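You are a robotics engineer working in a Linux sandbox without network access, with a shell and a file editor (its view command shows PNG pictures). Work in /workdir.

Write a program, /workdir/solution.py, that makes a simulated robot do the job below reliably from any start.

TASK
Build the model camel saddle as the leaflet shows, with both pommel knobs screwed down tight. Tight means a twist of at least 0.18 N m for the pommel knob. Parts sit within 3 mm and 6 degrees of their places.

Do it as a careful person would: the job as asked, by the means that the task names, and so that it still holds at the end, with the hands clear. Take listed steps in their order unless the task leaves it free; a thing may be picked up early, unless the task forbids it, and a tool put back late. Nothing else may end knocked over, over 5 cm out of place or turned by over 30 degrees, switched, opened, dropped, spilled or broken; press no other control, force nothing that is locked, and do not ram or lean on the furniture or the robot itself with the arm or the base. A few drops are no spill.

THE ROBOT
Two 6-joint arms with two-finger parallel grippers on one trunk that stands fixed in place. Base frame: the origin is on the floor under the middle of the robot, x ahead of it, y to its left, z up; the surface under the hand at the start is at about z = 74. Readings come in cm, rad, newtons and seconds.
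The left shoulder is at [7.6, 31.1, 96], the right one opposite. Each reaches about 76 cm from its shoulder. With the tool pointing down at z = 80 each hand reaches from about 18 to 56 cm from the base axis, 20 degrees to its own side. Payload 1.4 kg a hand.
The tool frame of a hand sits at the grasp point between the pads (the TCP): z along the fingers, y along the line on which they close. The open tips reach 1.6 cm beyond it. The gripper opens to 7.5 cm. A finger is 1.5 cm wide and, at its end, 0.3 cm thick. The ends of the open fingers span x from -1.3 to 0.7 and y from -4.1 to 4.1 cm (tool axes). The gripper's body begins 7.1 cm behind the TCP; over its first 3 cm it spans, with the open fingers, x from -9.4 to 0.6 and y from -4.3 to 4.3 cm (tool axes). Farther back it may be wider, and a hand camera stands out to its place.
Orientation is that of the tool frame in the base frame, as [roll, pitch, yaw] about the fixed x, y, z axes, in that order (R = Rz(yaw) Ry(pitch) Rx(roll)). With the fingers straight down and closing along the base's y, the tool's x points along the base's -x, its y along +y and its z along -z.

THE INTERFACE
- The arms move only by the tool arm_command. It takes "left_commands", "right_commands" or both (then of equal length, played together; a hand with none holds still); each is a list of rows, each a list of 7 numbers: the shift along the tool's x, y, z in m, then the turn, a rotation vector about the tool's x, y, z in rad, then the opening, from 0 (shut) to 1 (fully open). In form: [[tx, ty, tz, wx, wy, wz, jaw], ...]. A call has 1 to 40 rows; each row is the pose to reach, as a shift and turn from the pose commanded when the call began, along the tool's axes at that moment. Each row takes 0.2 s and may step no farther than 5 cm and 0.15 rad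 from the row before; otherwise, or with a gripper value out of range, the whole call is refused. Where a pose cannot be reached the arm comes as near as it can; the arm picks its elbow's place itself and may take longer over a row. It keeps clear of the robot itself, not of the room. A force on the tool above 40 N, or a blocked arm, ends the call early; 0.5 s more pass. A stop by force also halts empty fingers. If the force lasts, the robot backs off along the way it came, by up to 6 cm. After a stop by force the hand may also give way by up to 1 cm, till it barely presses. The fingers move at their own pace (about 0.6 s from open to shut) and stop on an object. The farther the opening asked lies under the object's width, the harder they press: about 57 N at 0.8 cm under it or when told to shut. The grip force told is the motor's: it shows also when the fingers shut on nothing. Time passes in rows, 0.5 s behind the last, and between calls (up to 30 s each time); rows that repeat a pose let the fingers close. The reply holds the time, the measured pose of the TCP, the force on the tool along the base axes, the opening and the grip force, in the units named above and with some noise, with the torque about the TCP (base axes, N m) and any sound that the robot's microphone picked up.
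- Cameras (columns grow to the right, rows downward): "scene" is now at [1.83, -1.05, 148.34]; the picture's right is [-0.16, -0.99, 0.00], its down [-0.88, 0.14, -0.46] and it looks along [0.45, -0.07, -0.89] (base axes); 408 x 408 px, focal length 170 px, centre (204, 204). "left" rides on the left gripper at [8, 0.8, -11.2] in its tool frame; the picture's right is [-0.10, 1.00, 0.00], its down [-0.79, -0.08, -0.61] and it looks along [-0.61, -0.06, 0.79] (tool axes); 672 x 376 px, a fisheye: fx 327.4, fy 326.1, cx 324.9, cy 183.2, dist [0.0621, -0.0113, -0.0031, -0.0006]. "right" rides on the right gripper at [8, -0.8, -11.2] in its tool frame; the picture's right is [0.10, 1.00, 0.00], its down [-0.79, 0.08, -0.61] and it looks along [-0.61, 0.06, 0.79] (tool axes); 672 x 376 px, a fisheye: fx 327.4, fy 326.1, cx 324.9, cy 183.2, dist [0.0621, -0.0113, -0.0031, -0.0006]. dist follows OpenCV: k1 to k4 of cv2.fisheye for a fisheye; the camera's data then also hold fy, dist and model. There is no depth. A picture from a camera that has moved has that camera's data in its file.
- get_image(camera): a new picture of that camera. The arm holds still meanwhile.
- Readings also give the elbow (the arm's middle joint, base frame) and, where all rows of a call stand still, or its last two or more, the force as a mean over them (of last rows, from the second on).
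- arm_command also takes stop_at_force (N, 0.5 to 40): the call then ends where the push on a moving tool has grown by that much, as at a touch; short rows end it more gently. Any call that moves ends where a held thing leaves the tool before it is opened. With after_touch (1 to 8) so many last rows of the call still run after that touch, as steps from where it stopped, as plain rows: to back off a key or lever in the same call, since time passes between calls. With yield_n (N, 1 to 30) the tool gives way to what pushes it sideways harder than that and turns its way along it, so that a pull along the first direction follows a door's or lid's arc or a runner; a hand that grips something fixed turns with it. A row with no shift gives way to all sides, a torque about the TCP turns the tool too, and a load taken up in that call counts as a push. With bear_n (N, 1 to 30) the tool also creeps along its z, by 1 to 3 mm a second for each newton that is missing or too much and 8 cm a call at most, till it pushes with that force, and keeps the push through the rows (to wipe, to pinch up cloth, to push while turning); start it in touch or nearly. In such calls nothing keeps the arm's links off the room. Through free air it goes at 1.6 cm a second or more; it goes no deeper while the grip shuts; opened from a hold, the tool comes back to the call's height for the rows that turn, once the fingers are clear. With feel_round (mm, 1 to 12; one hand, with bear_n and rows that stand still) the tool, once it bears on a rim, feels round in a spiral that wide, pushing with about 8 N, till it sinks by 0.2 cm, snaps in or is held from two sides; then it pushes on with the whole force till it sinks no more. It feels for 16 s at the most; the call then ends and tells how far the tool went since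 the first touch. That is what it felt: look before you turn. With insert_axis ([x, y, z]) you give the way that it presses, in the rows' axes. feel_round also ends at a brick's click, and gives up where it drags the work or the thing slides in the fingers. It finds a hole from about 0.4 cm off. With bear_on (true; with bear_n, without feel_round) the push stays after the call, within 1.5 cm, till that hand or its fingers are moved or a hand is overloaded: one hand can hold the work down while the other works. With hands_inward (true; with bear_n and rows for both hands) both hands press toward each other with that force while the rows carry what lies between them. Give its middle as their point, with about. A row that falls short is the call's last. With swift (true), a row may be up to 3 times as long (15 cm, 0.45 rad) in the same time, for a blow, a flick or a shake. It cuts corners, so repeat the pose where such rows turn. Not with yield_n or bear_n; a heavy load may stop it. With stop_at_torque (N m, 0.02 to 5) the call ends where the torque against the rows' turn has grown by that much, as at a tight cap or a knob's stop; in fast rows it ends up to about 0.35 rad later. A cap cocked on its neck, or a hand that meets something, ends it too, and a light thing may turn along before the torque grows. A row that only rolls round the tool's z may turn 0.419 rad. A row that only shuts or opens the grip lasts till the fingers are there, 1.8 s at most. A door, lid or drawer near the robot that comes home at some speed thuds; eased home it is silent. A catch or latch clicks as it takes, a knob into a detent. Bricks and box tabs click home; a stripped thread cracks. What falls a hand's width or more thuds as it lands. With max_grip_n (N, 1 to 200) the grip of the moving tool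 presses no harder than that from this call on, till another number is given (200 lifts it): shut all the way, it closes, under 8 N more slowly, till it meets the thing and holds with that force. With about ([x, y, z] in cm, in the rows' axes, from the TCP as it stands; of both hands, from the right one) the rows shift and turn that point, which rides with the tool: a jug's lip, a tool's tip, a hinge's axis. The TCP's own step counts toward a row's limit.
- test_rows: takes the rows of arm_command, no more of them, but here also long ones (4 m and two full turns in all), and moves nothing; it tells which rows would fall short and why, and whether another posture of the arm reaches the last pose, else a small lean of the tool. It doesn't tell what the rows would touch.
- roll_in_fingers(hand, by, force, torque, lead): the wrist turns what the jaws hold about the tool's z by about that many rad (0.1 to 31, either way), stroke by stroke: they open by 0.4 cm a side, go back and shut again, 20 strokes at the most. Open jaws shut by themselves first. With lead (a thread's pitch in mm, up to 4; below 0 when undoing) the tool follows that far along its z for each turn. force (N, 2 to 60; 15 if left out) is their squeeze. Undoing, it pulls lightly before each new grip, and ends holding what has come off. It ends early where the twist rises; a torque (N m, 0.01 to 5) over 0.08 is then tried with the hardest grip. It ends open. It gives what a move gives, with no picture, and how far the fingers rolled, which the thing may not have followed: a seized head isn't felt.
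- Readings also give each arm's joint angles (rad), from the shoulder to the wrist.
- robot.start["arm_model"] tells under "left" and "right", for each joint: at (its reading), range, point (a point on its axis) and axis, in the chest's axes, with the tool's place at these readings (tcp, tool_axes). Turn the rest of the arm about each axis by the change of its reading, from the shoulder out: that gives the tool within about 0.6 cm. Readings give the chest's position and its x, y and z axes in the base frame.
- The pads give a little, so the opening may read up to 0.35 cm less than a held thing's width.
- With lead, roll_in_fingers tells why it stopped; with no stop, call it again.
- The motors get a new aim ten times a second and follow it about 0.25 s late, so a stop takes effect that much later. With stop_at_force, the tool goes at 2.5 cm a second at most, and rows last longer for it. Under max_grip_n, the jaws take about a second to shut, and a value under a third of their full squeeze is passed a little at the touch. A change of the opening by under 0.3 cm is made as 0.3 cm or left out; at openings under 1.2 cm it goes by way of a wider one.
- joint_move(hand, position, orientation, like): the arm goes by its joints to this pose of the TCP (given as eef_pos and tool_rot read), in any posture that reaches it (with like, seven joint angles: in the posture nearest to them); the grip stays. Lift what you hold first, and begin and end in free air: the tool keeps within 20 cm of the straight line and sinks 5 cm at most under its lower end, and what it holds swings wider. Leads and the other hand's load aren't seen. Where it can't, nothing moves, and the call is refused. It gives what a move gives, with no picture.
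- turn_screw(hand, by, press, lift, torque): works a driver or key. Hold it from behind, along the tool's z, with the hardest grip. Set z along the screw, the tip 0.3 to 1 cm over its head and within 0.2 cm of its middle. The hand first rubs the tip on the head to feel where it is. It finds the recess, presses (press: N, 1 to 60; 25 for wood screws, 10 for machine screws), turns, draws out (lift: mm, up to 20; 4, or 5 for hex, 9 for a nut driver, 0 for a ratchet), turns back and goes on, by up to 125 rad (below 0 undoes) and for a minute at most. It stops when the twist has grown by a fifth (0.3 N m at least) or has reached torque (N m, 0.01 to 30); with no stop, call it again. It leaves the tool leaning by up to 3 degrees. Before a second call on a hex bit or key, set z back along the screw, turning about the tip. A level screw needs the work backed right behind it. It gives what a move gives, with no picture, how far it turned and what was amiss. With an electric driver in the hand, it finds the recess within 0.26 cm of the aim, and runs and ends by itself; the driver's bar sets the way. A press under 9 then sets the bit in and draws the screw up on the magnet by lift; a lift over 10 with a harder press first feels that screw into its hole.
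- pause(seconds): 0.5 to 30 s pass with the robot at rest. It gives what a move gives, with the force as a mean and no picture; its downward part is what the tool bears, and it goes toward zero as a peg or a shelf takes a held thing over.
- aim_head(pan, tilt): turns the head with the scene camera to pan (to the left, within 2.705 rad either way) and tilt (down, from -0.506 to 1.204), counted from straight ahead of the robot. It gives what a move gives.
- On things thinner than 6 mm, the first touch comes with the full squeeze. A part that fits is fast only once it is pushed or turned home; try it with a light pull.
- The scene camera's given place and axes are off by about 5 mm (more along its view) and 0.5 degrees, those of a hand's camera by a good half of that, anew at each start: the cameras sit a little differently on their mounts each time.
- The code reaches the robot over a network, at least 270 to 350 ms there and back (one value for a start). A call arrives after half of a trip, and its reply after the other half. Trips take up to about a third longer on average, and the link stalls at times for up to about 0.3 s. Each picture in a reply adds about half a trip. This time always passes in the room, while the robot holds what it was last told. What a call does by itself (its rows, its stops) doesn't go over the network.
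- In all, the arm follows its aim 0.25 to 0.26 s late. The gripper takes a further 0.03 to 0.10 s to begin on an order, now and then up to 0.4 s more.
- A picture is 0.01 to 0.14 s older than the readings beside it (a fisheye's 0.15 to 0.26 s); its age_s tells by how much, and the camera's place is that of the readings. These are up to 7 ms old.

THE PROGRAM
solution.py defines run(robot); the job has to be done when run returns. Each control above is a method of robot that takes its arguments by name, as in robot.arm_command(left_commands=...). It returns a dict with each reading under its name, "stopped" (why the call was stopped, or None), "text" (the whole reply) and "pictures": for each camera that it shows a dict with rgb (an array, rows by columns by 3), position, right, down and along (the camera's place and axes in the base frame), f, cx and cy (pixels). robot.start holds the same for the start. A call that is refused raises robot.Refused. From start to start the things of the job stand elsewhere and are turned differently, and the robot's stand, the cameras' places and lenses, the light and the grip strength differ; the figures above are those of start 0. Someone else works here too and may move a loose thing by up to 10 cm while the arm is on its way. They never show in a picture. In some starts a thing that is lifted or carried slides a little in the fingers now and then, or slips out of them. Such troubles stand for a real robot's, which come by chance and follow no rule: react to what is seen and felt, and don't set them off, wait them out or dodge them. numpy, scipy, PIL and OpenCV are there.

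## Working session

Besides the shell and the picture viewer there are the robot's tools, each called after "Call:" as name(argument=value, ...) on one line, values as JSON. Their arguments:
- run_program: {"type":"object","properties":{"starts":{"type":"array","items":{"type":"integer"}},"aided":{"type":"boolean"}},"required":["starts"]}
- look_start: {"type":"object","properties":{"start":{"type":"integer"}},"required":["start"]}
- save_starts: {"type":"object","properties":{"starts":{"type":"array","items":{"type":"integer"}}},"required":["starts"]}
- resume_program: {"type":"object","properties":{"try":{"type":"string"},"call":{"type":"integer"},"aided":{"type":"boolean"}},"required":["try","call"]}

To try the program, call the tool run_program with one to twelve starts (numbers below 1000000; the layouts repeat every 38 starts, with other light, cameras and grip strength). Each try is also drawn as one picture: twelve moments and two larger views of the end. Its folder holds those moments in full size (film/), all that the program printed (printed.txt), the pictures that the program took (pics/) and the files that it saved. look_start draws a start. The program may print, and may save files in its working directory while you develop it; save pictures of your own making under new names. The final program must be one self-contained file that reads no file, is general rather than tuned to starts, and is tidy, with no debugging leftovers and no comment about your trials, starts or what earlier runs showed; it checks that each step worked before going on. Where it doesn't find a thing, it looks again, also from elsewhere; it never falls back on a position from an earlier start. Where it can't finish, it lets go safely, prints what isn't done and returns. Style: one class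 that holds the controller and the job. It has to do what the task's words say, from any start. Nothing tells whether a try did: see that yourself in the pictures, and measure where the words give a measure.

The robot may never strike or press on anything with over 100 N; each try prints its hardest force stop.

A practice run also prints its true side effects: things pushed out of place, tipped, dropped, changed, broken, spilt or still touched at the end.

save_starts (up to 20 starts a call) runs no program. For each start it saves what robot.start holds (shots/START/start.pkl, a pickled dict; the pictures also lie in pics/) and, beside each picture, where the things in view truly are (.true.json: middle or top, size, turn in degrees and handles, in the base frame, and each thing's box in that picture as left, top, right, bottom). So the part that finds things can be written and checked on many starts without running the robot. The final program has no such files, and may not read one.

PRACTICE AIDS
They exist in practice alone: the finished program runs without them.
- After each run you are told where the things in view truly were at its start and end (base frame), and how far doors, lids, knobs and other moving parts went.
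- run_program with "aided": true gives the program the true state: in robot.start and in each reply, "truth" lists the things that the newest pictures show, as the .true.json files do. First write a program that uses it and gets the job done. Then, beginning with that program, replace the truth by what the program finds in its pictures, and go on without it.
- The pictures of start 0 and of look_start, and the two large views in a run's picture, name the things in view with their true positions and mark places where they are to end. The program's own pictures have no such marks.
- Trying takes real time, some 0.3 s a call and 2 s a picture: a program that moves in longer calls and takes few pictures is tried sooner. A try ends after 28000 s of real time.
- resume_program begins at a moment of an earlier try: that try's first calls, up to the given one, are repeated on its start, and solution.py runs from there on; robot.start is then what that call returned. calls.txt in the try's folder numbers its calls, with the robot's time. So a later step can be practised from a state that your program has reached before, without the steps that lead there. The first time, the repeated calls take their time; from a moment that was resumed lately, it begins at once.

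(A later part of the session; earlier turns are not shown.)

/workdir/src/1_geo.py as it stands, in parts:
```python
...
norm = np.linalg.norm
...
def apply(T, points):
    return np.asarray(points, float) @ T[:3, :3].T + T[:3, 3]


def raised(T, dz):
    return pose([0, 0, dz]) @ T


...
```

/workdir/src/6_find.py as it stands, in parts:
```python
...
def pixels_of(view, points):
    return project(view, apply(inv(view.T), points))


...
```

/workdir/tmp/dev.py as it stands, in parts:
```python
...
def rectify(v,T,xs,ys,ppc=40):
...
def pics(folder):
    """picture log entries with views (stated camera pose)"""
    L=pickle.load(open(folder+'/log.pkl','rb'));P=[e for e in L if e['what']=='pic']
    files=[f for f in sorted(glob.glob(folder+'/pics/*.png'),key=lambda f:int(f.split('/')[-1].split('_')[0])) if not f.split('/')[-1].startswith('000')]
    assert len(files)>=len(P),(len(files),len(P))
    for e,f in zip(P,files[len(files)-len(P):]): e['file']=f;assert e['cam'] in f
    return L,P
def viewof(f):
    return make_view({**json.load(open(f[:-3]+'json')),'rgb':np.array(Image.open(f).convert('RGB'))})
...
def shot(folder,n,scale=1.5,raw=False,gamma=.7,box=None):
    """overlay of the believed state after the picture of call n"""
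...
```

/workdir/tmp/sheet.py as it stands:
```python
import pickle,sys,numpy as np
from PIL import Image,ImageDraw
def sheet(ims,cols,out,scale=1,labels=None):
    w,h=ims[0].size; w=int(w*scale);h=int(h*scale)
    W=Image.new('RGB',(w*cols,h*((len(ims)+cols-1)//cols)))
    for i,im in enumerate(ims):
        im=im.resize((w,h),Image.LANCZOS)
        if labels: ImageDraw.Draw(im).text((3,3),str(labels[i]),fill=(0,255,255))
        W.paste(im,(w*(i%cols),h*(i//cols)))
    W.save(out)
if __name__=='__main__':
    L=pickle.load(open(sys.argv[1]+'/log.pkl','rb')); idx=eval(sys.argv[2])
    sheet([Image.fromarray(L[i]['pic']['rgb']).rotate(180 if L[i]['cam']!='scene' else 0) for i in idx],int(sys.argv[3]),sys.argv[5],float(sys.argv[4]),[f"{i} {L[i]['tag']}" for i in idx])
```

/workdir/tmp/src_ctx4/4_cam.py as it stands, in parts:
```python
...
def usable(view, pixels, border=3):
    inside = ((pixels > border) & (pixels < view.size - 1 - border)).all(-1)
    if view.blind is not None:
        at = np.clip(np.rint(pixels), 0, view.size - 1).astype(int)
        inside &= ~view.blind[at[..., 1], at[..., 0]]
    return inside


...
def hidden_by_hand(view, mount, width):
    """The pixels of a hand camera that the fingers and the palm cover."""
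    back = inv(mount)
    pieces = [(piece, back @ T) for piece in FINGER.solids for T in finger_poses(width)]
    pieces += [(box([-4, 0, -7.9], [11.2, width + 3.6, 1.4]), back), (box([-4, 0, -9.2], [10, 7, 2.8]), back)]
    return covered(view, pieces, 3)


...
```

Call:
run_program(starts=[0,2,3,4,5,6], aided=true)

```text
start 0: the program ran to its end; ended at 1860 s after 881 calls; force stops 0; side effects: none; picture: runs/023_start0/film.png
truly, at the start (base frame, cm): saddle frame middle [40.3, 3.3, 75.2], turned 144.0 degrees; saddle arch middle [46.4, 27.6, 83.3], turned -88.0 degrees; side lattice middle [48.1, -23.7, 78.7], turned -93.0 degrees; pommel collar middle [31.1, 32.3, 75.5], turned 114.0 degrees; saddle arch middle [46.6, 21.2, 83.3], turned -88.0 degrees; side lattice middle [54.1, -24.0, 78.7], turned -93.0 degrees; pommel collar middle [58.8, 34.5, 75.5], turned 44.0 degrees; saddle seat middle [33.0, -35.6, 75.3], turned -131.0 degrees; pommel knob middle [61.1, -29.1, 75.5], turned 164.0 degrees; pommel knob middle [37.9, -17.0, 75.5], turned -143.0 degrees; arch rack middle [46.5, 24.4, 75.3], turned -88.0 degrees; lattice rack middle [51.1, -23.9, 75.3], turned -93.0 degrees
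truly, at the end (base frame, cm): saddle frame middle [30.3, 2.6, 75.2], turned 88.0 degrees; saddle arch middle [30.5, 11.4, 83.2], turned 88.0 degrees; side lattice middle [24.3, 2.7, 78.6], turned -92.0 degrees; pommel collar middle [30.5, 11.4, 88.9], turned 33.0 degrees; saddle arch middle [30.0, -6.2, 83.2], turned -92.0 degrees; side lattice middle [36.2, 2.3, 78.6], turned 88.0 degrees; pommel collar middle [30.0, -6.2, 88.9], turned -46.0 degrees; saddle seat middle [30.2, 2.6, 87.5], turned -91.0 degrees; pommel knob middle [30.5, 11.4, 91.9], turned -85.0 degrees; pommel knob middle [30.0, -6.2, 91.9], turned -22.0 degrees
The saddle is built and both knobs are tight.

start 2: the program ran to its end; ended at 1350 s after 699 calls; force stops 0; side effects: none; picture: runs/023_start2/film.png
truly, at the start (base frame, cm): saddle frame middle [33.4, 15.8, 75.2], turned -2.0 degrees; saddle arch middle [48.1, 49.2, 83.3], turned -126.0 degrees; side lattice middle [46.6, -2.8, 78.7], turned -79.0 degrees; pommel collar middle [44.2, 28.9, 75.5], turned 40.0 degrees; saddle arch middle [44.3, 44.0, 83.3], turned -126.0 degrees; side lattice middle [52.5, -1.7, 78.7], turned -79.0 degrees; pommel collar middle [25.5, 44.3, 75.5], turned 95.0 degrees; saddle seat middle [29.6, -6.7, 75.3], turned 130.0 degrees; pommel knob middle [47.1, -18.6, 75.5], turned 173.0 degrees; pommel knob middle [63.4, -13.8, 75.5], turned -29.0 degrees; arch rack middle [46.2, 46.6, 75.3], turned -126.0 degrees; leaflet middle [69.9, 13.9, 87.3], turned -92.0 degrees; lattice rack middle [49.5, -2.3, 75.3], turned -79.0 degrees
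truly, at the end (base frame, cm): saddle frame middle [34.3, 15.7, 75.2], turned -3.0 degrees; saddle arch middle [43.1, 15.3, 83.2], turned 177.0 degrees; side lattice middle [34.0, 9.7, 78.6], turned 177.0 degrees; pommel collar middle [25.5, 16.0, 88.9], turned 37.0 degrees; saddle arch middle [25.5, 16.0, 83.2], turned 177.0 degrees; side lattice middle [34.6, 21.6, 78.6], turned -3.0 degrees; pommel collar middle [43.2, 15.3, 88.9], turned 24.0 degrees; saddle seat middle [34.3, 15.6, 87.6], turned 177.0 degrees; pommel knob middle [47.1, -18.6, 75.5], turned 173.0 degrees; pommel knob middle [36.2, -3.9, 75.5], turned -29.0 degrees; arch rack middle [46.2, 46.6, 75.3], turned -126.0 degrees
trouble: the seat is not where it was
trouble: the seat is not where it was
trouble: the seat is not where it was
trouble: the knob is not where it was
trouble: the knob is not where it was
trouble: the knob is not where it was
trouble: the knob is not where it was
trouble: the knob is not where it was
trouble: the knob is not where it was
trouble: the knob is not where it was
trouble: the knob is not where it was
trouble: the knob is not where it was
not done: fit a knob, fit a knob

start 3: the program ran to its end; ended at 512 s after 252 calls; force stops 0; side effects: none; picture: runs/023_start3/film.png
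truly, at the start (base frame, cm): saddle frame middle [33.5, -0.8, 75.2], turned 2.0 degrees; saddle arch middle [47.8, 22.3, 83.3], turned -98.0 degrees; side lattice middle [47.2, -21.7, 78.7], turned -80.0 degrees; pommel collar middle [31.9, 33.3, 75.5], turned 143.0 degrees; saddle arch middle [47.0, 16.0, 83.3], turned -98.0 degrees; side lattice middle [53.1, -20.6, 78.7], turned -80.0 degrees; pommel collar middle [39.5, 34.7, 75.5], turned -151.0 degrees; saddle seat middle [24.7, -24.2, 75.3], turned -122.0 degrees; pommel knob middle [35.1, -39.1, 75.5], turned -45.0 degrees; pommel knob middle [38.6, -30.4, 75.5], turned 58.0 degrees; arch rack middle [47.4, 19.2, 75.3], turned -98.0 degrees; leaflet middle [70.2, 8.5, 87.3], turned -96.0 degrees; lattice rack middle [50.2, -21.2, 75.3], turned -80.0 degrees
truly, at the end (base frame, cm): saddle frame middle [31.9, 2.5, 75.2], turned -75.0 degrees; saddle arch middle [29.6, 11.0, 83.2], turned -75.0 degrees; side lattice middle [26.1, 0.9, 78.6], turned -75.0 degrees; pommel collar middle [31.9, 33.3, 75.5], turned 143.0 degrees; saddle arch middle [34.2, -6.0, 83.2], turned -75.0 degrees; side lattice middle [37.7, 4.0, 78.6], turned -75.0 degrees; pommel collar middle [39.5, 34.7, 75.5], turned -151.0 degrees; saddle seat middle [24.7, -24.2, 75.3], turned -122.0 degrees; pommel knob middle [35.1, -39.1, 75.5], turned -45.0 degrees; pommel knob middle [38.6, -30.4, 75.5], turned 58.0 degrees
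trouble: no arm can bring the seat
trouble: no arm can bring the seat
trouble: no arm can bring the seat
trouble: no arm can bring the seat
trouble: no arm can bring the seat
trouble: no arm can bring the seat
trouble: no arm can bring the seat
trouble: no arm can bring the seat
trouble: no arm can bring the seat
not done: fit a seat, fit a collar, fit a collar, fit a knob, fit a knob

start 4: the program ran to its end; ended at 692 s after 319 calls; force stops 0; side effects: none; picture: runs/023_start4/film.png
truly, at the start (base frame, cm): saddle frame middle [41.8, 6.1, 75.2], turned -73.0 degrees; saddle arch middle [47.0, 39.9, 83.3], turned -108.0 degrees; side lattice middle [45.1, -18.1, 78.7], turned -90.0 degrees; pommel collar middle [47.7, 49.1, 75.5], turned -79.0 degrees; saddle arch middle [45.0, 33.8, 83.3], turned -108.0 degrees; side lattice middle [51.1, -18.1, 78.7], turned -90.0 degrees; pommel collar middle [27.5, 7.3, 75.5], turned 144.0 degrees; saddle seat middle [29.9, -25.7, 75.3], turned -24.0 degrees; pommel knob middle [31.3, -36.4, 75.5], turned 66.0 degrees; pommel knob middle [61.2, -16.2, 75.5], turned 62.0 degrees; lattice rack middle [48.1, -18.1, 75.3], turned -90.0 degrees; arch rack middle [46.0, 36.8, 75.3], turned -108.0 degrees
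truly, at the end (base frame, cm): saddle frame middle [33.1, 20.9, 75.2], turned -60.0 degrees; saddle arch middle [47.0, 39.9, 83.3], turned -108.0 degrees; side lattice middle [27.9, 17.8, 78.6], turned -60.0 degrees; pommel collar middle [47.7, 49.1, 75.5], turned -79.0 degrees; saddle arch middle [45.0, 33.8, 83.3], turned -108.0 degrees; side lattice middle [51.1, -18.1, 78.7], turned -90.0 degrees; pommel collar middle [27.5, 7.3, 75.5], turned 144.0 degrees; saddle seat middle [29.9, -25.7, 75.3], turned -24.0 degrees; pommel knob middle [31.3, -36.4, 75.5], turned 66.0 degrees; pommel knob middle [61.2, -16.2, 75.5], turned 62.0 degrees; arch rack middle [46.0, 36.8, 75.3], turned -108.0 degrees
trouble: the lattice rack is not where it was
trouble: the lattice rack is not where it was
trouble: the lattice rack is not where it was
trouble: the lattice rack is not where it was
trouble: the lattice rack is not where it was
trouble: the lattice rack is not where it was
trouble: the lattice rack is not where it was
trouble: the lattice rack is not where it was
trouble: the lattice rack is not where it was
not done: fit a side lattice, fit a arch, fit a arch, fit a seat, fit a collar, fit a collar, fit a knob, fit a knob

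start 5: the program ran to its end; ended at 342 s after 190 calls; force stops 0; side effects: none; picture: runs/023_start5/film.png
truly, at the start (base frame, cm): saddle frame middle [57.9, -3.3, 75.2], turned 56.0 degrees; saddle arch middle [77.2, 13.1, 83.3], turned -137.0 degrees; side lattice middle [39.1, -25.6, 78.7], turned -159.0 degrees; pommel collar middle [41.4, 4.5, 75.5], turned 102.0 degrees; saddle arch middle [72.5, 8.7, 83.3], turned -137.0 degrees; side lattice middle [41.3, -31.2, 78.7], turned -159.0 degrees; pommel collar middle [48.6, 20.3, 75.5], turned 137.0 degrees; saddle seat middle [25.0, -23.0, 75.3], turned 30.0 degrees; pommel knob middle [33.6, -3.6, 75.5], turned 21.0 degrees; pommel knob middle [28.4, -36.8, 75.5], turned -81.0 degrees; lattice rack middle [40.2, -28.4, 75.3], turned -159.0 degrees
truly, at the end (base frame, cm): saddle frame middle [56.9, -5.2, 75.2], turned 56.0 degrees; saddle arch middle [77.2, 13.1, 83.3], turned -137.0 degrees; side lattice middle [52.0, -1.8, 78.6], turned -124.0 degrees; pommel collar middle [41.4, 4.5, 75.5], turned 102.0 degrees; saddle arch middle [72.5, 8.7, 83.3], turned -137.0 degrees; side lattice middle [61.8, -8.6, 78.6], turned -124.0 degrees; pommel collar middle [48.6, 20.3, 75.5], turned 137.0 degrees; saddle seat middle [25.0, -23.0, 75.3], turned 30.0 degrees; pommel knob middle [33.6, -3.6, 75.5], turned 21.0 degrees; pommel knob middle [28.4, -36.8, 75.5], turned -81.0 degrees; clay pot middle [40.3, -64.4, 78.6], turned -135.0 degrees; lattice rack middle [40.2, -28.4, 75.3], turned -159.0 degrees
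trouble: no arm can bring the arch
trouble: no arm can bring the arch
trouble: no arm can bring the arch
trouble: no arm can bring the arch
trouble: no arm can bring the arch
trouble: no arm can bring the arch
trouble: no arm can bring the arch
trouble: no arm can bring the arch
trouble: no arm can bring the arch
not done: fit a arch, fit a arch, fit a seat, fit a collar, fit a collar, fit a knob, fit a knob

start 6: the program ran to its end; ended at 855 s after 351 calls; force stops 0; side effects: none; picture: runs/023_start6/film.png
truly, at the start (base frame, cm): saddle frame middle [48.3, 16.2, 75.2], turned 95.0 degrees; saddle arch middle [46.7, 42.1, 83.3], turned -85.0 degrees; side lattice middle [45.5, -8.1, 78.7], turned -92.0 degrees; pommel collar middle [22.9, 12.8, 75.5], turned 114.0 degrees; saddle arch middle [47.3, 35.7, 83.3], turned -85.0 degrees; side lattice middle [51.5, -8.3, 78.7], turned -92.0 degrees; pommel collar middle [27.3, 45.7, 75.5], turned -105.0 degrees; saddle seat middle [31.5, -26.6, 75.3], turned -149.0 degrees; pommel knob middle [21.8, 4.2, 75.5], turned -89.0 degrees; pommel knob middle [27.0, -1.4, 75.5], turned -94.0 degrees; arch rack middle [47.0, 38.9, 75.3], turned -85.0 degrees; lattice rack middle [48.5, -8.2, 75.3], turned -92.0 degrees; leaflet middle [72.4, 22.5, 87.3], turned -90.0 degrees
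truly, at the end (base frame, cm): saddle frame middle [32.6, 20.6, 75.2], turned 105.0 degrees; saddle arch middle [30.3, 29.1, 83.2], turned -75.0 degrees; side lattice middle [26.8, 19.1, 78.6], turned -75.0 degrees; pommel collar middle [22.9, 12.8, 75.5], turned 114.0 degrees; saddle arch middle [34.8, 12.1, 83.2], turned 105.0 degrees; side lattice middle [38.4, 22.1, 78.6], turned -75.0 degrees; pommel collar middle [30.3, 29.1, 88.9], turned 113.0 degrees; saddle seat middle [32.4, 20.6, 87.6], turned -75.0 degrees; pommel knob middle [21.8, 4.2, 75.5], turned -89.0 degrees; pommel knob middle [27.0, -1.4, 75.5], turned -94.0 degrees; arch rack middle [47.0, 38.9, 75.3], turned -85.0 degrees
trouble: no arm can bring the collar
trouble: no arm can bring the collar
trouble: no arm can bring the collar
trouble: no arm can bring the collar
trouble: no arm can bring the collar
trouble: no arm can bring the collar
trouble: no arm can bring the collar
trouble: no arm can bring the collar
trouble: no arm can bring the collar
not done: fit a collar, fit a knob, fit a knob
```

```bash
cd /workdir; for s in 0 2 4; do echo "== $s"; grep -v "TROUBLE\|surveyed" runs/023_start$s/notes.txt | cut -c1-190 | head -48; done
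```

```text
== 0
[12]   match l cam [ 0.1 -0.6 -0.3 -3.  -1.1  0.1] frame:0.88/0.87n243d0.8 rchrack:0.81/0.79n298d0.5 icerack!!:0.44/0.17n303d0.0 seat!!:0.46/0.25n53d0.0 0.2s
[12] calib l [-0.05  0.11  0.3 ] err [ 0.2 -0.2 -0.3  1.1 -2.9  0.8]
[22] calib r [ 0.21 -0.13 -0.06] err [-0.4  0.3 -0.1 -1.3 -1.7 -1.9]
[34] PICK l frame [40.  4.] at [-0. -6.] pitch 0 yaw 180 cost 1.5
[53] SET DOWN [30.  3. 74.] 90
[62] PICK r side lattice [ 49. -23.] at [-1.5  0. ] pitch 0 yaw 0 cost 0.8
[106] PICK r side lattice [ 55. -24.] at [ 1.5 -0. ] pitch 0 yaw 180 cost 1.0
[143] PICK l arch [46. 28.] at [0. 0.] pitch 0 yaw 0 cost 2.3
[166]  down 4 more; miss [ 0.14 -0.01  0.16] [ 0.13 -0.29 -0.16] 
[192] PICK l arch [47. 22.] at [0. 0.] pitch 15 yaw 180 cost 2.8
[208]   hold* arch 0.65 0.59 n210 c14 [-0.03 -0.07 -1.58 -0.23  0.2  -0.15] true-believed [-0.05  0.1  -0.07] yaw 0.3 tilt 0/0.1
[228] PICK r seat [ 34. -35.] at [-3.  0.] pitch 10 yaw 0 cost 1.7
[270] PICK l collar [31. 32.] at [0. 0.] pitch 0 yaw 0 cost 1.2
[309] PICK l collar [59. 35.] at [0. 0.] pitch 30 yaw 0 cost 2.2
[348] PICK r knob [ 38. -17.] at [0. 0.] pitch 0 yaw 23 cost 0.7
[584]   stroke [1.   0.31] idle [  0.04   0.02 106.  ] lag -3.1
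[599]   stroke [0.1 0.4] idle [  0.04   0.02 107.  ] lag -3.1
[602] PICK r knob [ 62. -28.] at [0. 0.] pitch 30 yaw 0 cost 1.9
[623] SET DOWN [44. -4. 74.] 112
[631] PICK l knob [44. -4.] at [0. 0.] pitch 0 yaw -45 cost 1.3
[865]   stroke [0.8 0.3] idle [  0.04   0.03 104.  ] lag -3.0
[876]   stroke [0.1  0.28] idle [  0.04   0.03 105.  ] lag -2.9
[881]  truth frame [30.3, 2.6] 88.0  arch[8.8  0.11 0.9 ] y0 t0 lattice[-0.11  6.    0.9 ] y0 t0 collar[ 8.8   0.11 13.4 ] y-55 t0 arch[-8.81 -0.01  0.9 ] y0 t0 lattice[-0.09 -5.91  0.9 ] y0
== 2
[12] calib l [ 0.1  -0.11  0.41] err [-0.   0.1 -0.2  0.2  0.1 -1.8]
[21] calib r [0.25 0.15 0.3 ] err [-0.  -0.1 -0.1 -0.3  1.7  3.3]
[50] PICK r side lattice [47. -3.] at [-1.5  0. ] pitch 0 yaw 0 cost 0.9
[94] PICK l side lattice [53. -2.] at [-2.  0.] pitch 40 yaw 180 cost 3.2
[133]   hold* side lattice 0.58 0.54 n60 c1 [ 0.2  -0.03  0.18 -0.07 -1.42  0.  ] true-believed [ 0.06 -0.01 -0.02] yaw 0.0 tilt 0/0.4
[149] INSERT tries 2 true-believed [-0.02  0.04  0.  ] yaw 0.2 tilt 0/0.2
[149] PICK l arch [44. 44.] at [0. 0.] pitch 0 yaw 0 cost 2.2
[189] PICK l arch [48. 49.] at [0. 0.] pitch 15 yaw 0 cost 2.6
[228] PICK l seat [30. -7.] at [ 3. -0.] pitch 0 yaw 180 cost 1.3
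[238]   match l cam [-0.  -0.  -0.  -0.2  0.   0.1] frame:0.77/0.54n83d0.0 icerack:0.72/0.67n89d0.1 seat!!:0.46/0.36n165d0.0 0.1s
[238]   match l cam [ 0. -0. -0.  0.  0.  0.] seat!!:0.47/0.39n165d0.0 0.1s
[244] found seat [29.6 -7. ] left moved 0.1 err 0.3
[244] PICK l seat [30. -7.] at [ 3. -0.] pitch 0 yaw 180 cost 1.3
[253]   match l cam [-0.1 -0.  -0.  -0.1 -0.   0.1] frame:0.80/0.46n73d0.1 icerack:0.73/0.69n88d0.1 seat!!:0.46/0.31n162d0.0 0.1s
[253]   match l cam [ 0. -0.  0.  0. -0. -0.] seat!!:0.46/0.32n162d0.0 0.1s
[259] found seat [29.5 -7. ] left moved 0.1 err 0.3
[259] PICK l seat [30. -7.] at [ 3. -0.] pitch 0 yaw 180 cost 1.9
[268]   match l cam [-0.1 -0.  -0.  -0.2  0.   0.1] frame:0.76/0.45n84d0.1 icerack:0.71/0.66n88d0.1 seat!!:0.45/0.29n163d0.0 0.1s
[268]   match l cam [-0.  0.  0.  0.  0.  0.] seat!!:0.44/0.32n164d0.0 0.1s
[274] found seat [29.5 -7.1] left moved 0.1 err 0.4
[274] PICK l seat [30. -7.] at [ 1. -0.] pitch 10 yaw 180 cost 2.5
[293]  down 3 more; miss [ 0.01  0.05 -0.02] [-0.02  0.13 -0.23] 
[352] INSERT tries 4 true-believed [0.56 0.15 0.06] yaw 1.0 tilt 0/0.0
[352] PICK l collar [44. 29.] at [0. 0.] pitch 0 yaw 0 cost 1.0
[388] PICK l collar [25. 44.] at [0. 0.] pitch 0 yaw 68 cost 1.8
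[408]  down 3 more; miss [0.02 0.03 0.02] [ 0.1  -0.08  0.08] 
[435] PICK r knob [ 64. -14.] at [0. 0.] pitch 45 yaw 45 cost 2.0
[456] SET DOWN [ 40. -12.  74.] -23
[459]   match r cam [ 0.  -0.5  0.3  0.2  0.2 -0.5] frame!!:0.32/0.29n528d0.0 icerack!!:0.13/0.11n102d0.0 knob:0.79/0.78n50d0.1 0.9s
[464]   match r cam [-0.2 -0.1 -0.2  0.6  0.4 -1.2] frame!!:0.36/0.34n513d0.0 icerack:0.75/0.75n135d0.1 knob:0.74/0.70n48d0.3 knob:0.83/0.79n51d0.1 1.0s
[464] PICK r knob [ 40. -12.] at [0. 0.] pitch 0 yaw 45 cost 0.9
[482] SET DOWN [36. -4. 74.] 0
[489] PICK l knob [36. -4.] at [0. 0.] pitch 0 yaw -45 cost 0.5
[502]   match l cam [ 0.  -0.  -0.1 -0.  -0.1 -0.1] frame:0.68/0.62n91d0.0 icerack:0.64/0.54n119d0.0 knob!!:0.45/0.39n52d0.0 0.1s
[502]   match l cam [ 0.  0. -0. -0. -0. -0.] knob!!:0.44/0.38n52d0.0 0.1s
[517] found knob [36.  -3.9] left moved 0.1 err 0.2
[517] PICK l knob [36. -4.] at [0. 0.] pitch 0 yaw -45 cost 0.5
[528]   match l cam [-0.  -0.  -0.  -0.1  0.   0.1] frame:0.68/0.61n83d0.0 icerack:0.65/0.57n111d0.0 knob!!:0.43/0.41n52d0.0 0.1s
[528]   match l cam [-0.  0.  0.  0.  0.  0.] knob!!:0.43/0.41n52d0.0 0.1s
[539] found knob [36.1 -3.8] right moved 0.1 err 0.1
[539] PICK l knob [36. -4.] at [0. 0.] pitch 0 yaw -45 cost 1.2
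[551]   match l cam [ 0.  0. -0.  0. -0. -0.] frame:0.67/0.61n90d0.0 icerack:0.63/0.53n119d0.0 knob!!:0.45/0.38n52d0.0 0.1s
[551]   match l cam [ 0. -0.  0.  0. -0. -0.] knob!!:0.42/0.36n52d0.0 0.1s
[563] found knob [36.1 -3.9] right moved 0.1 err 0.1
[563] PICK l knob [36. -4.] at [0. 0.] pitch 0 yaw -45 cost 2.1
[577]   match l cam [-0.  -0.  -0.  -0.1  0.   0.1] frame:0.65/0.52n82d0.0 icerack:0.68/0.59n108d0.0 knob!!:0.42/0.40n53d0.0 0.1s
[577]   match l cam [ 0.  0. -0. -0. -0. -0.] knob!!:0.43/0.40n53d0.0 0.1s
[588] found knob [36.1 -3.8] right moved 0.1 err 0.2
== 4
[13] calib l [0.19 0.09 0.04] err [-0.5  0.2  0.1  1.6 -0.8 -1.1]
[23]   match r cam [-0.1  0.2  0.6 -1.4 -1.   0.9] frame:0.89/0.88n277d0.1 rchrack!!:0.42/0.28n182d0.0 icerack:0.76/0.76n264d0.0 seat:0.77/0.76n151d0.1 0.2s
[23] calib r [ 0.12 -0.18  0.16] err [-0.8 -0.3  0.2  0.  -1.4  1.3]
[68] PICK l frame [43.  6.] at [0. 6.] pitch 0 yaw 180 cost 1.6
[87] SET DOWN [34. 18. 74.] -180
[94] PICK l frame [34. 18.] at [-0. -6.] pitch 0 yaw 180 cost 1.6
[110] SET DOWN [34. 21. 74.] 120
[117] PICK r side lattice [ 46. -18.] at [-1.5  0. ] pitch 20 yaw 0 cost 1.5
[156]  down 4 more; miss [-0.07 -0.11 -0.27] [-0.62  0.37 -0.21] true-believed [-0.09 -0.03  0.04] yaw -0.8 tilt 0/0.7
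[163] PICK l side lattice [ 52. -18.] at [ 3.5 -0. ] pitch 60 yaw 180 cost 2.7
[172]   match l cam [ 0.1  0.1 -0.1  0.1 -0.1  0. ] icerack!!:0.47/0.33n148d0.0 seat:0.81/0.63n175d0.0 knob:0.70/0.51n21d0.0 0.5s
[172]   match l cam [ 0.  0.  0. -0.  0. -0.] icerack!!:0.47/0.37n141d0.0 0.2s
[181] found lattice rack [ 49.6 -18.6] None moved 0.8 err []
[181] PICK l side lattice [ 53. -19.] at [ 5. -0.] pitch 60 yaw 180 cost 3.1
[189]   match l cam [ 0.  -0.  -0.1  0.   0.1  0. ] icerack!!:0.47/0.36n177d0.0 seat:0.76/0.57n181d0.0 knob:0.92/0.91n21d0.0 knob!!:0.60/0.38n19d0.0 0.1s
[189]   match l cam [ 0. -0. -0. -0. -0.  0.] icerack!!:0.46/0.34n179d0.0 0.2s
[199] found lattice rack [ 49.5 -18.6] None moved 0.8 err []
[199] PICK l side lattice [ 53. -19.] at [ 3.5 -0. ] pitch 60 yaw 180 cost 3.3
[206]   match l cam [ 0.   0.  -0.   0.  -0.1 -0. ] icerack!!:0.44/0.35n155d0.0 seat:0.78/0.57n171d0.0 knob:0.71/0.55n22d0.0 0.6s
[208]   match l cam [-0.  -0.  -0.   0.   0.1 -0.1] icerack!!:0.43/0.32n174d0.0 seat:0.73/0.53n172d0.0 knob:0.92/0.90n20d0.1 knob:0.65/0.46n20d0.0 0.1s
[208]   match l cam [ 0.  0. -0.  0. -0.  0.] icerack!!:0.46/0.34n175d0.0 0.2s
[217] found lattice rack [ 49.5 -18.6] None moved 0.8 err []
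[217] PICK l side lattice [ 53. -19.] at [ 5. -0.] pitch 60 yaw 180 cost 3.9
[223]   match l cam [ 0.1  0.1 -0.1  0.  -0.1 -0. ] icerack!!:0.46/0.38n168d0.0 seat:0.78/0.54n178d0.0 knob:0.95/0.95n14d0.0 knob:0.70/0.53n20d0.0 0.6s
[223]   match l cam [-0.  0. -0. -0.  0. -0.] icerack!!:0.46/0.40n174d0.0 0.2s
[232] found lattice rack [ 49.5 -18.6] None moved 0.0 err []
[232] PICK l side lattice [ 53. -19.] at [ 3.5 -0. ] pitch 60 yaw 180 cost 5.2
[239]   match l cam [ 0.1  0.  -0.   0.1 -0.1 -0. ] icerack!!:0.43/0.35n162d0.0 seat:0.78/0.54n167d0.0 knob:0.69/0.54n22d0.0 0.6s
[241]   match l cam [ 0.   0.  -0.   0.  -0.1  0.1] icerack!!:0.45/0.35n167d0.0 seat:0.79/0.58n175d0.0 knob:0.93/0.92n19d0.0 knob!!:0.60/0.36n20d0.0 0.1s
[241]   match l cam [ 0. -0.  0. -0. -0.  0.] icerack!!:0.47/0.37n168d0.0 0.2s
[251] found lattice rack [ 49.5 -18.6] None moved 0.9 err []
[251] PICK l side lattice [ 53. -19.] at [ 3.5 -0. ] pitch 60 yaw 180 cost 5.2
[258]   match l cam [ 0.   0.1 -0.   0.1 -0.1 -0. ] icerack!!:0.28/0.20n152d0.0 seat:0.76/0.55n171d0.0 knob:0.95/0.95n15d0.1 knob:0.69/0.51n21d0.0 0.6s
[258]   match l cam [ 0. -0.  0. -0. -0.  0.] icerack!!:0.27/0.18n154d0.0 0.2s
[266] found lattice rack [ 49.5 -18.5] None moved 0.6 err []
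[266] PICK l side lattice [ 53. -19.] at [ 3.5 -0. ] pitch 60 yaw 180 cost 3.4
[273]   match l cam [-0.  0. -0.  0. -0. -0.] icerack!!:0.41/0.32n167d0.0 seat:0.73/0.48n172d0.0 knob:0.95/0.95n16d0.0 knob:0.72/0.57n22d0.0 0.6s
[273]   match l cam [ 0.  0. -0. -0.  0. -0.] icerack!!:0.46/0.38n170d0.0 0.2s
[281] found lattice rack [ 49.5 -18.6] None moved 0.1 err []
[281] PICK l side lattice [ 53. -19.] at [ 5. -0.] pitch 60 yaw 180 cost 5.8
[287]   match l cam [ 0.  0. -0.  0. -0.  0.] icerack!!:0.47/0.37n162d0.0 seat:0.80/0.58n176d0.0 knob:0.68/0.49n21d0.0 0.6s
[289]   match l cam [-0.  -0.  -0.1  0.   0.   0. ] icerack:0.51/0.42n174d0.0 seat:0.78/0.57n177d0.0 knob:0.85/0.83n22d0.2 knob!!:0.60/0.37n19d0.0 0.1s
[291]   match l cam [ 0.1  0.   0.  -0.   0.  -0. ] icerack!!:0.49/0.36n202d0.0 seat:0.76/0.55n172d0.0 knob:0.87/0.85n31d0.0 knob!!:0.51/0.25n17d0.0 0.1s
[291]   match l cam [-0.  0.  0.  0. -0. -0.] icerack!!:0.49/0.37n202d0.0 0.2s
[301] found lattice rack [ 49.5 -18.6] None moved 0.8 err []
[301] PICK l side lattice [ 53. -19.] at [ 3.5 -0. ] pitch 60 yaw 180 cost 6.0
[308]   match l cam [ 0.   0.  -0.1  0.  -0.  -0. ] icerack!!:0.46/0.37n155d0.0 seat:0.79/0.55n173d0.0 knob:0.71/0.57n22d0.0 0.5s
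[312]   match l cam [ 0.   0.1  0.   0.  -0.  -0. ] icerack!!:0.48/0.36n168d0.0 seat:0.81/0.60n161d0.0 knob:0.90/0.88n15d0.0 knob:0.65/0.45n20d0.0 0.1s
```

```bash
cd /workdir && cat > tmp/t.py <<'E'
exec(open('/workdir/tmp/dev.py').read())
ims=[shot('runs/023_start2',238,1.2),shot('runs/023_start2',502,1.2),shot('runs/023_start4',172,1.2),shot('runs/023_start2',464,1.2)]
sheet(ims,2,'tmp/v.png',1,['']*4)
E
python3 tmp/t.py
```

```text
(no output)
```

View /workdir/tmp/v.png

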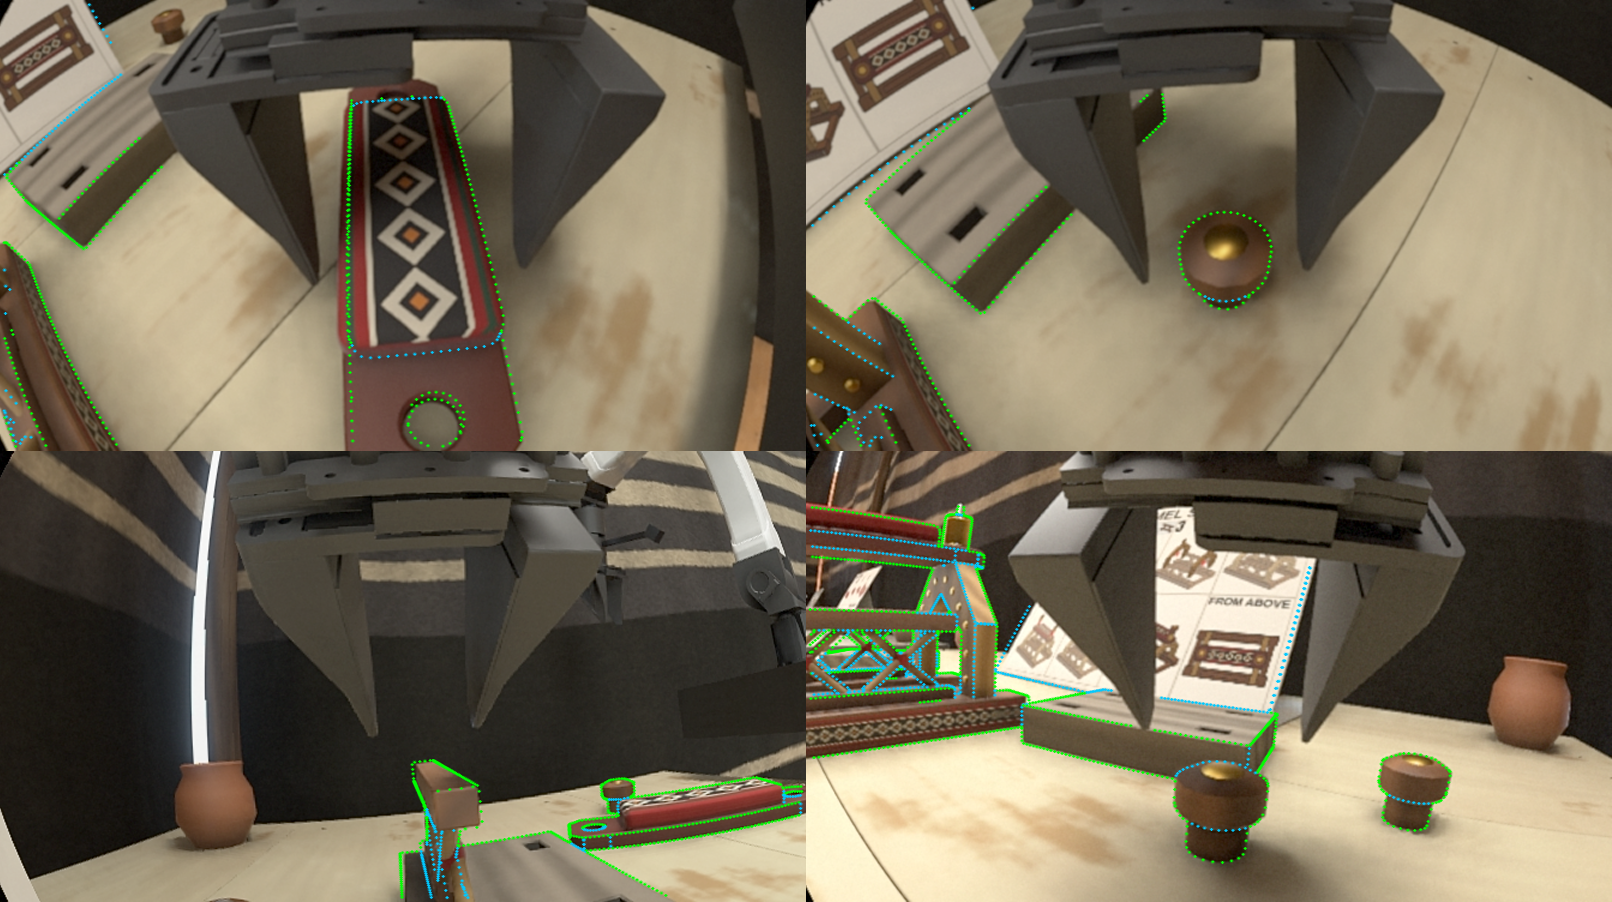

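```bash
cd /workdir && cat > tmp/t.py <<'E'
exec(open('/workdir/tmp/dev.py').read())
ims=[]
for d in ('023_start0','022_start1','023_start6','023_start2'):
    L,P=pics('runs/'+d);best=None
    for e in L:
        if e['what']!='match':continue
        p=[q for q in P if q['n']==e['n']][-1];A=e['arms'][p['cam']=='right'];S=[t for t in e['things'] if t['kind']=='seat'][0]
        if S['base'] is not None or A['load'] is not None or not S.get('seen'):continue
        v=viewof(p['file']);v.T=e['cam'];v.blind=hidden_by_hand(v,A['mount'],A['width'])
        px=pixels_of(v,apply(S['T'],[[x,y,2.65] for x in (-7,0,7) for y in (-2.5,2.5)]))
        sc=usable(v,px).sum()*100+norm(px[0]-px[4])/10+norm(px[0]-px[1])
        if best is None or sc>best[0]:best=(sc,v,S['T'],e['n'])
    print(d,best[0],best[3],best[1].T[:3,3]-best[2][:3,3])
    ims.append(rectify(best[1],raised(best[2],2.65),(-8,8),(-3.3,3.3),50))
sheet(ims,2,'tmp/v.png',1,['']*4)
E
python3 tmp/t.py
```

```text
023_start0 760.9734340463724 240 [ -7.96 -10.26  12.52]
022_start1 771.7543646743495 249 [  4.74 -12.04  11.51]
023_start6 742.2838761153719 238 [-8.66 -5.97 16.13]
023_start2 709.5022376178182 289 [-6.07  8.58 11.14]
```

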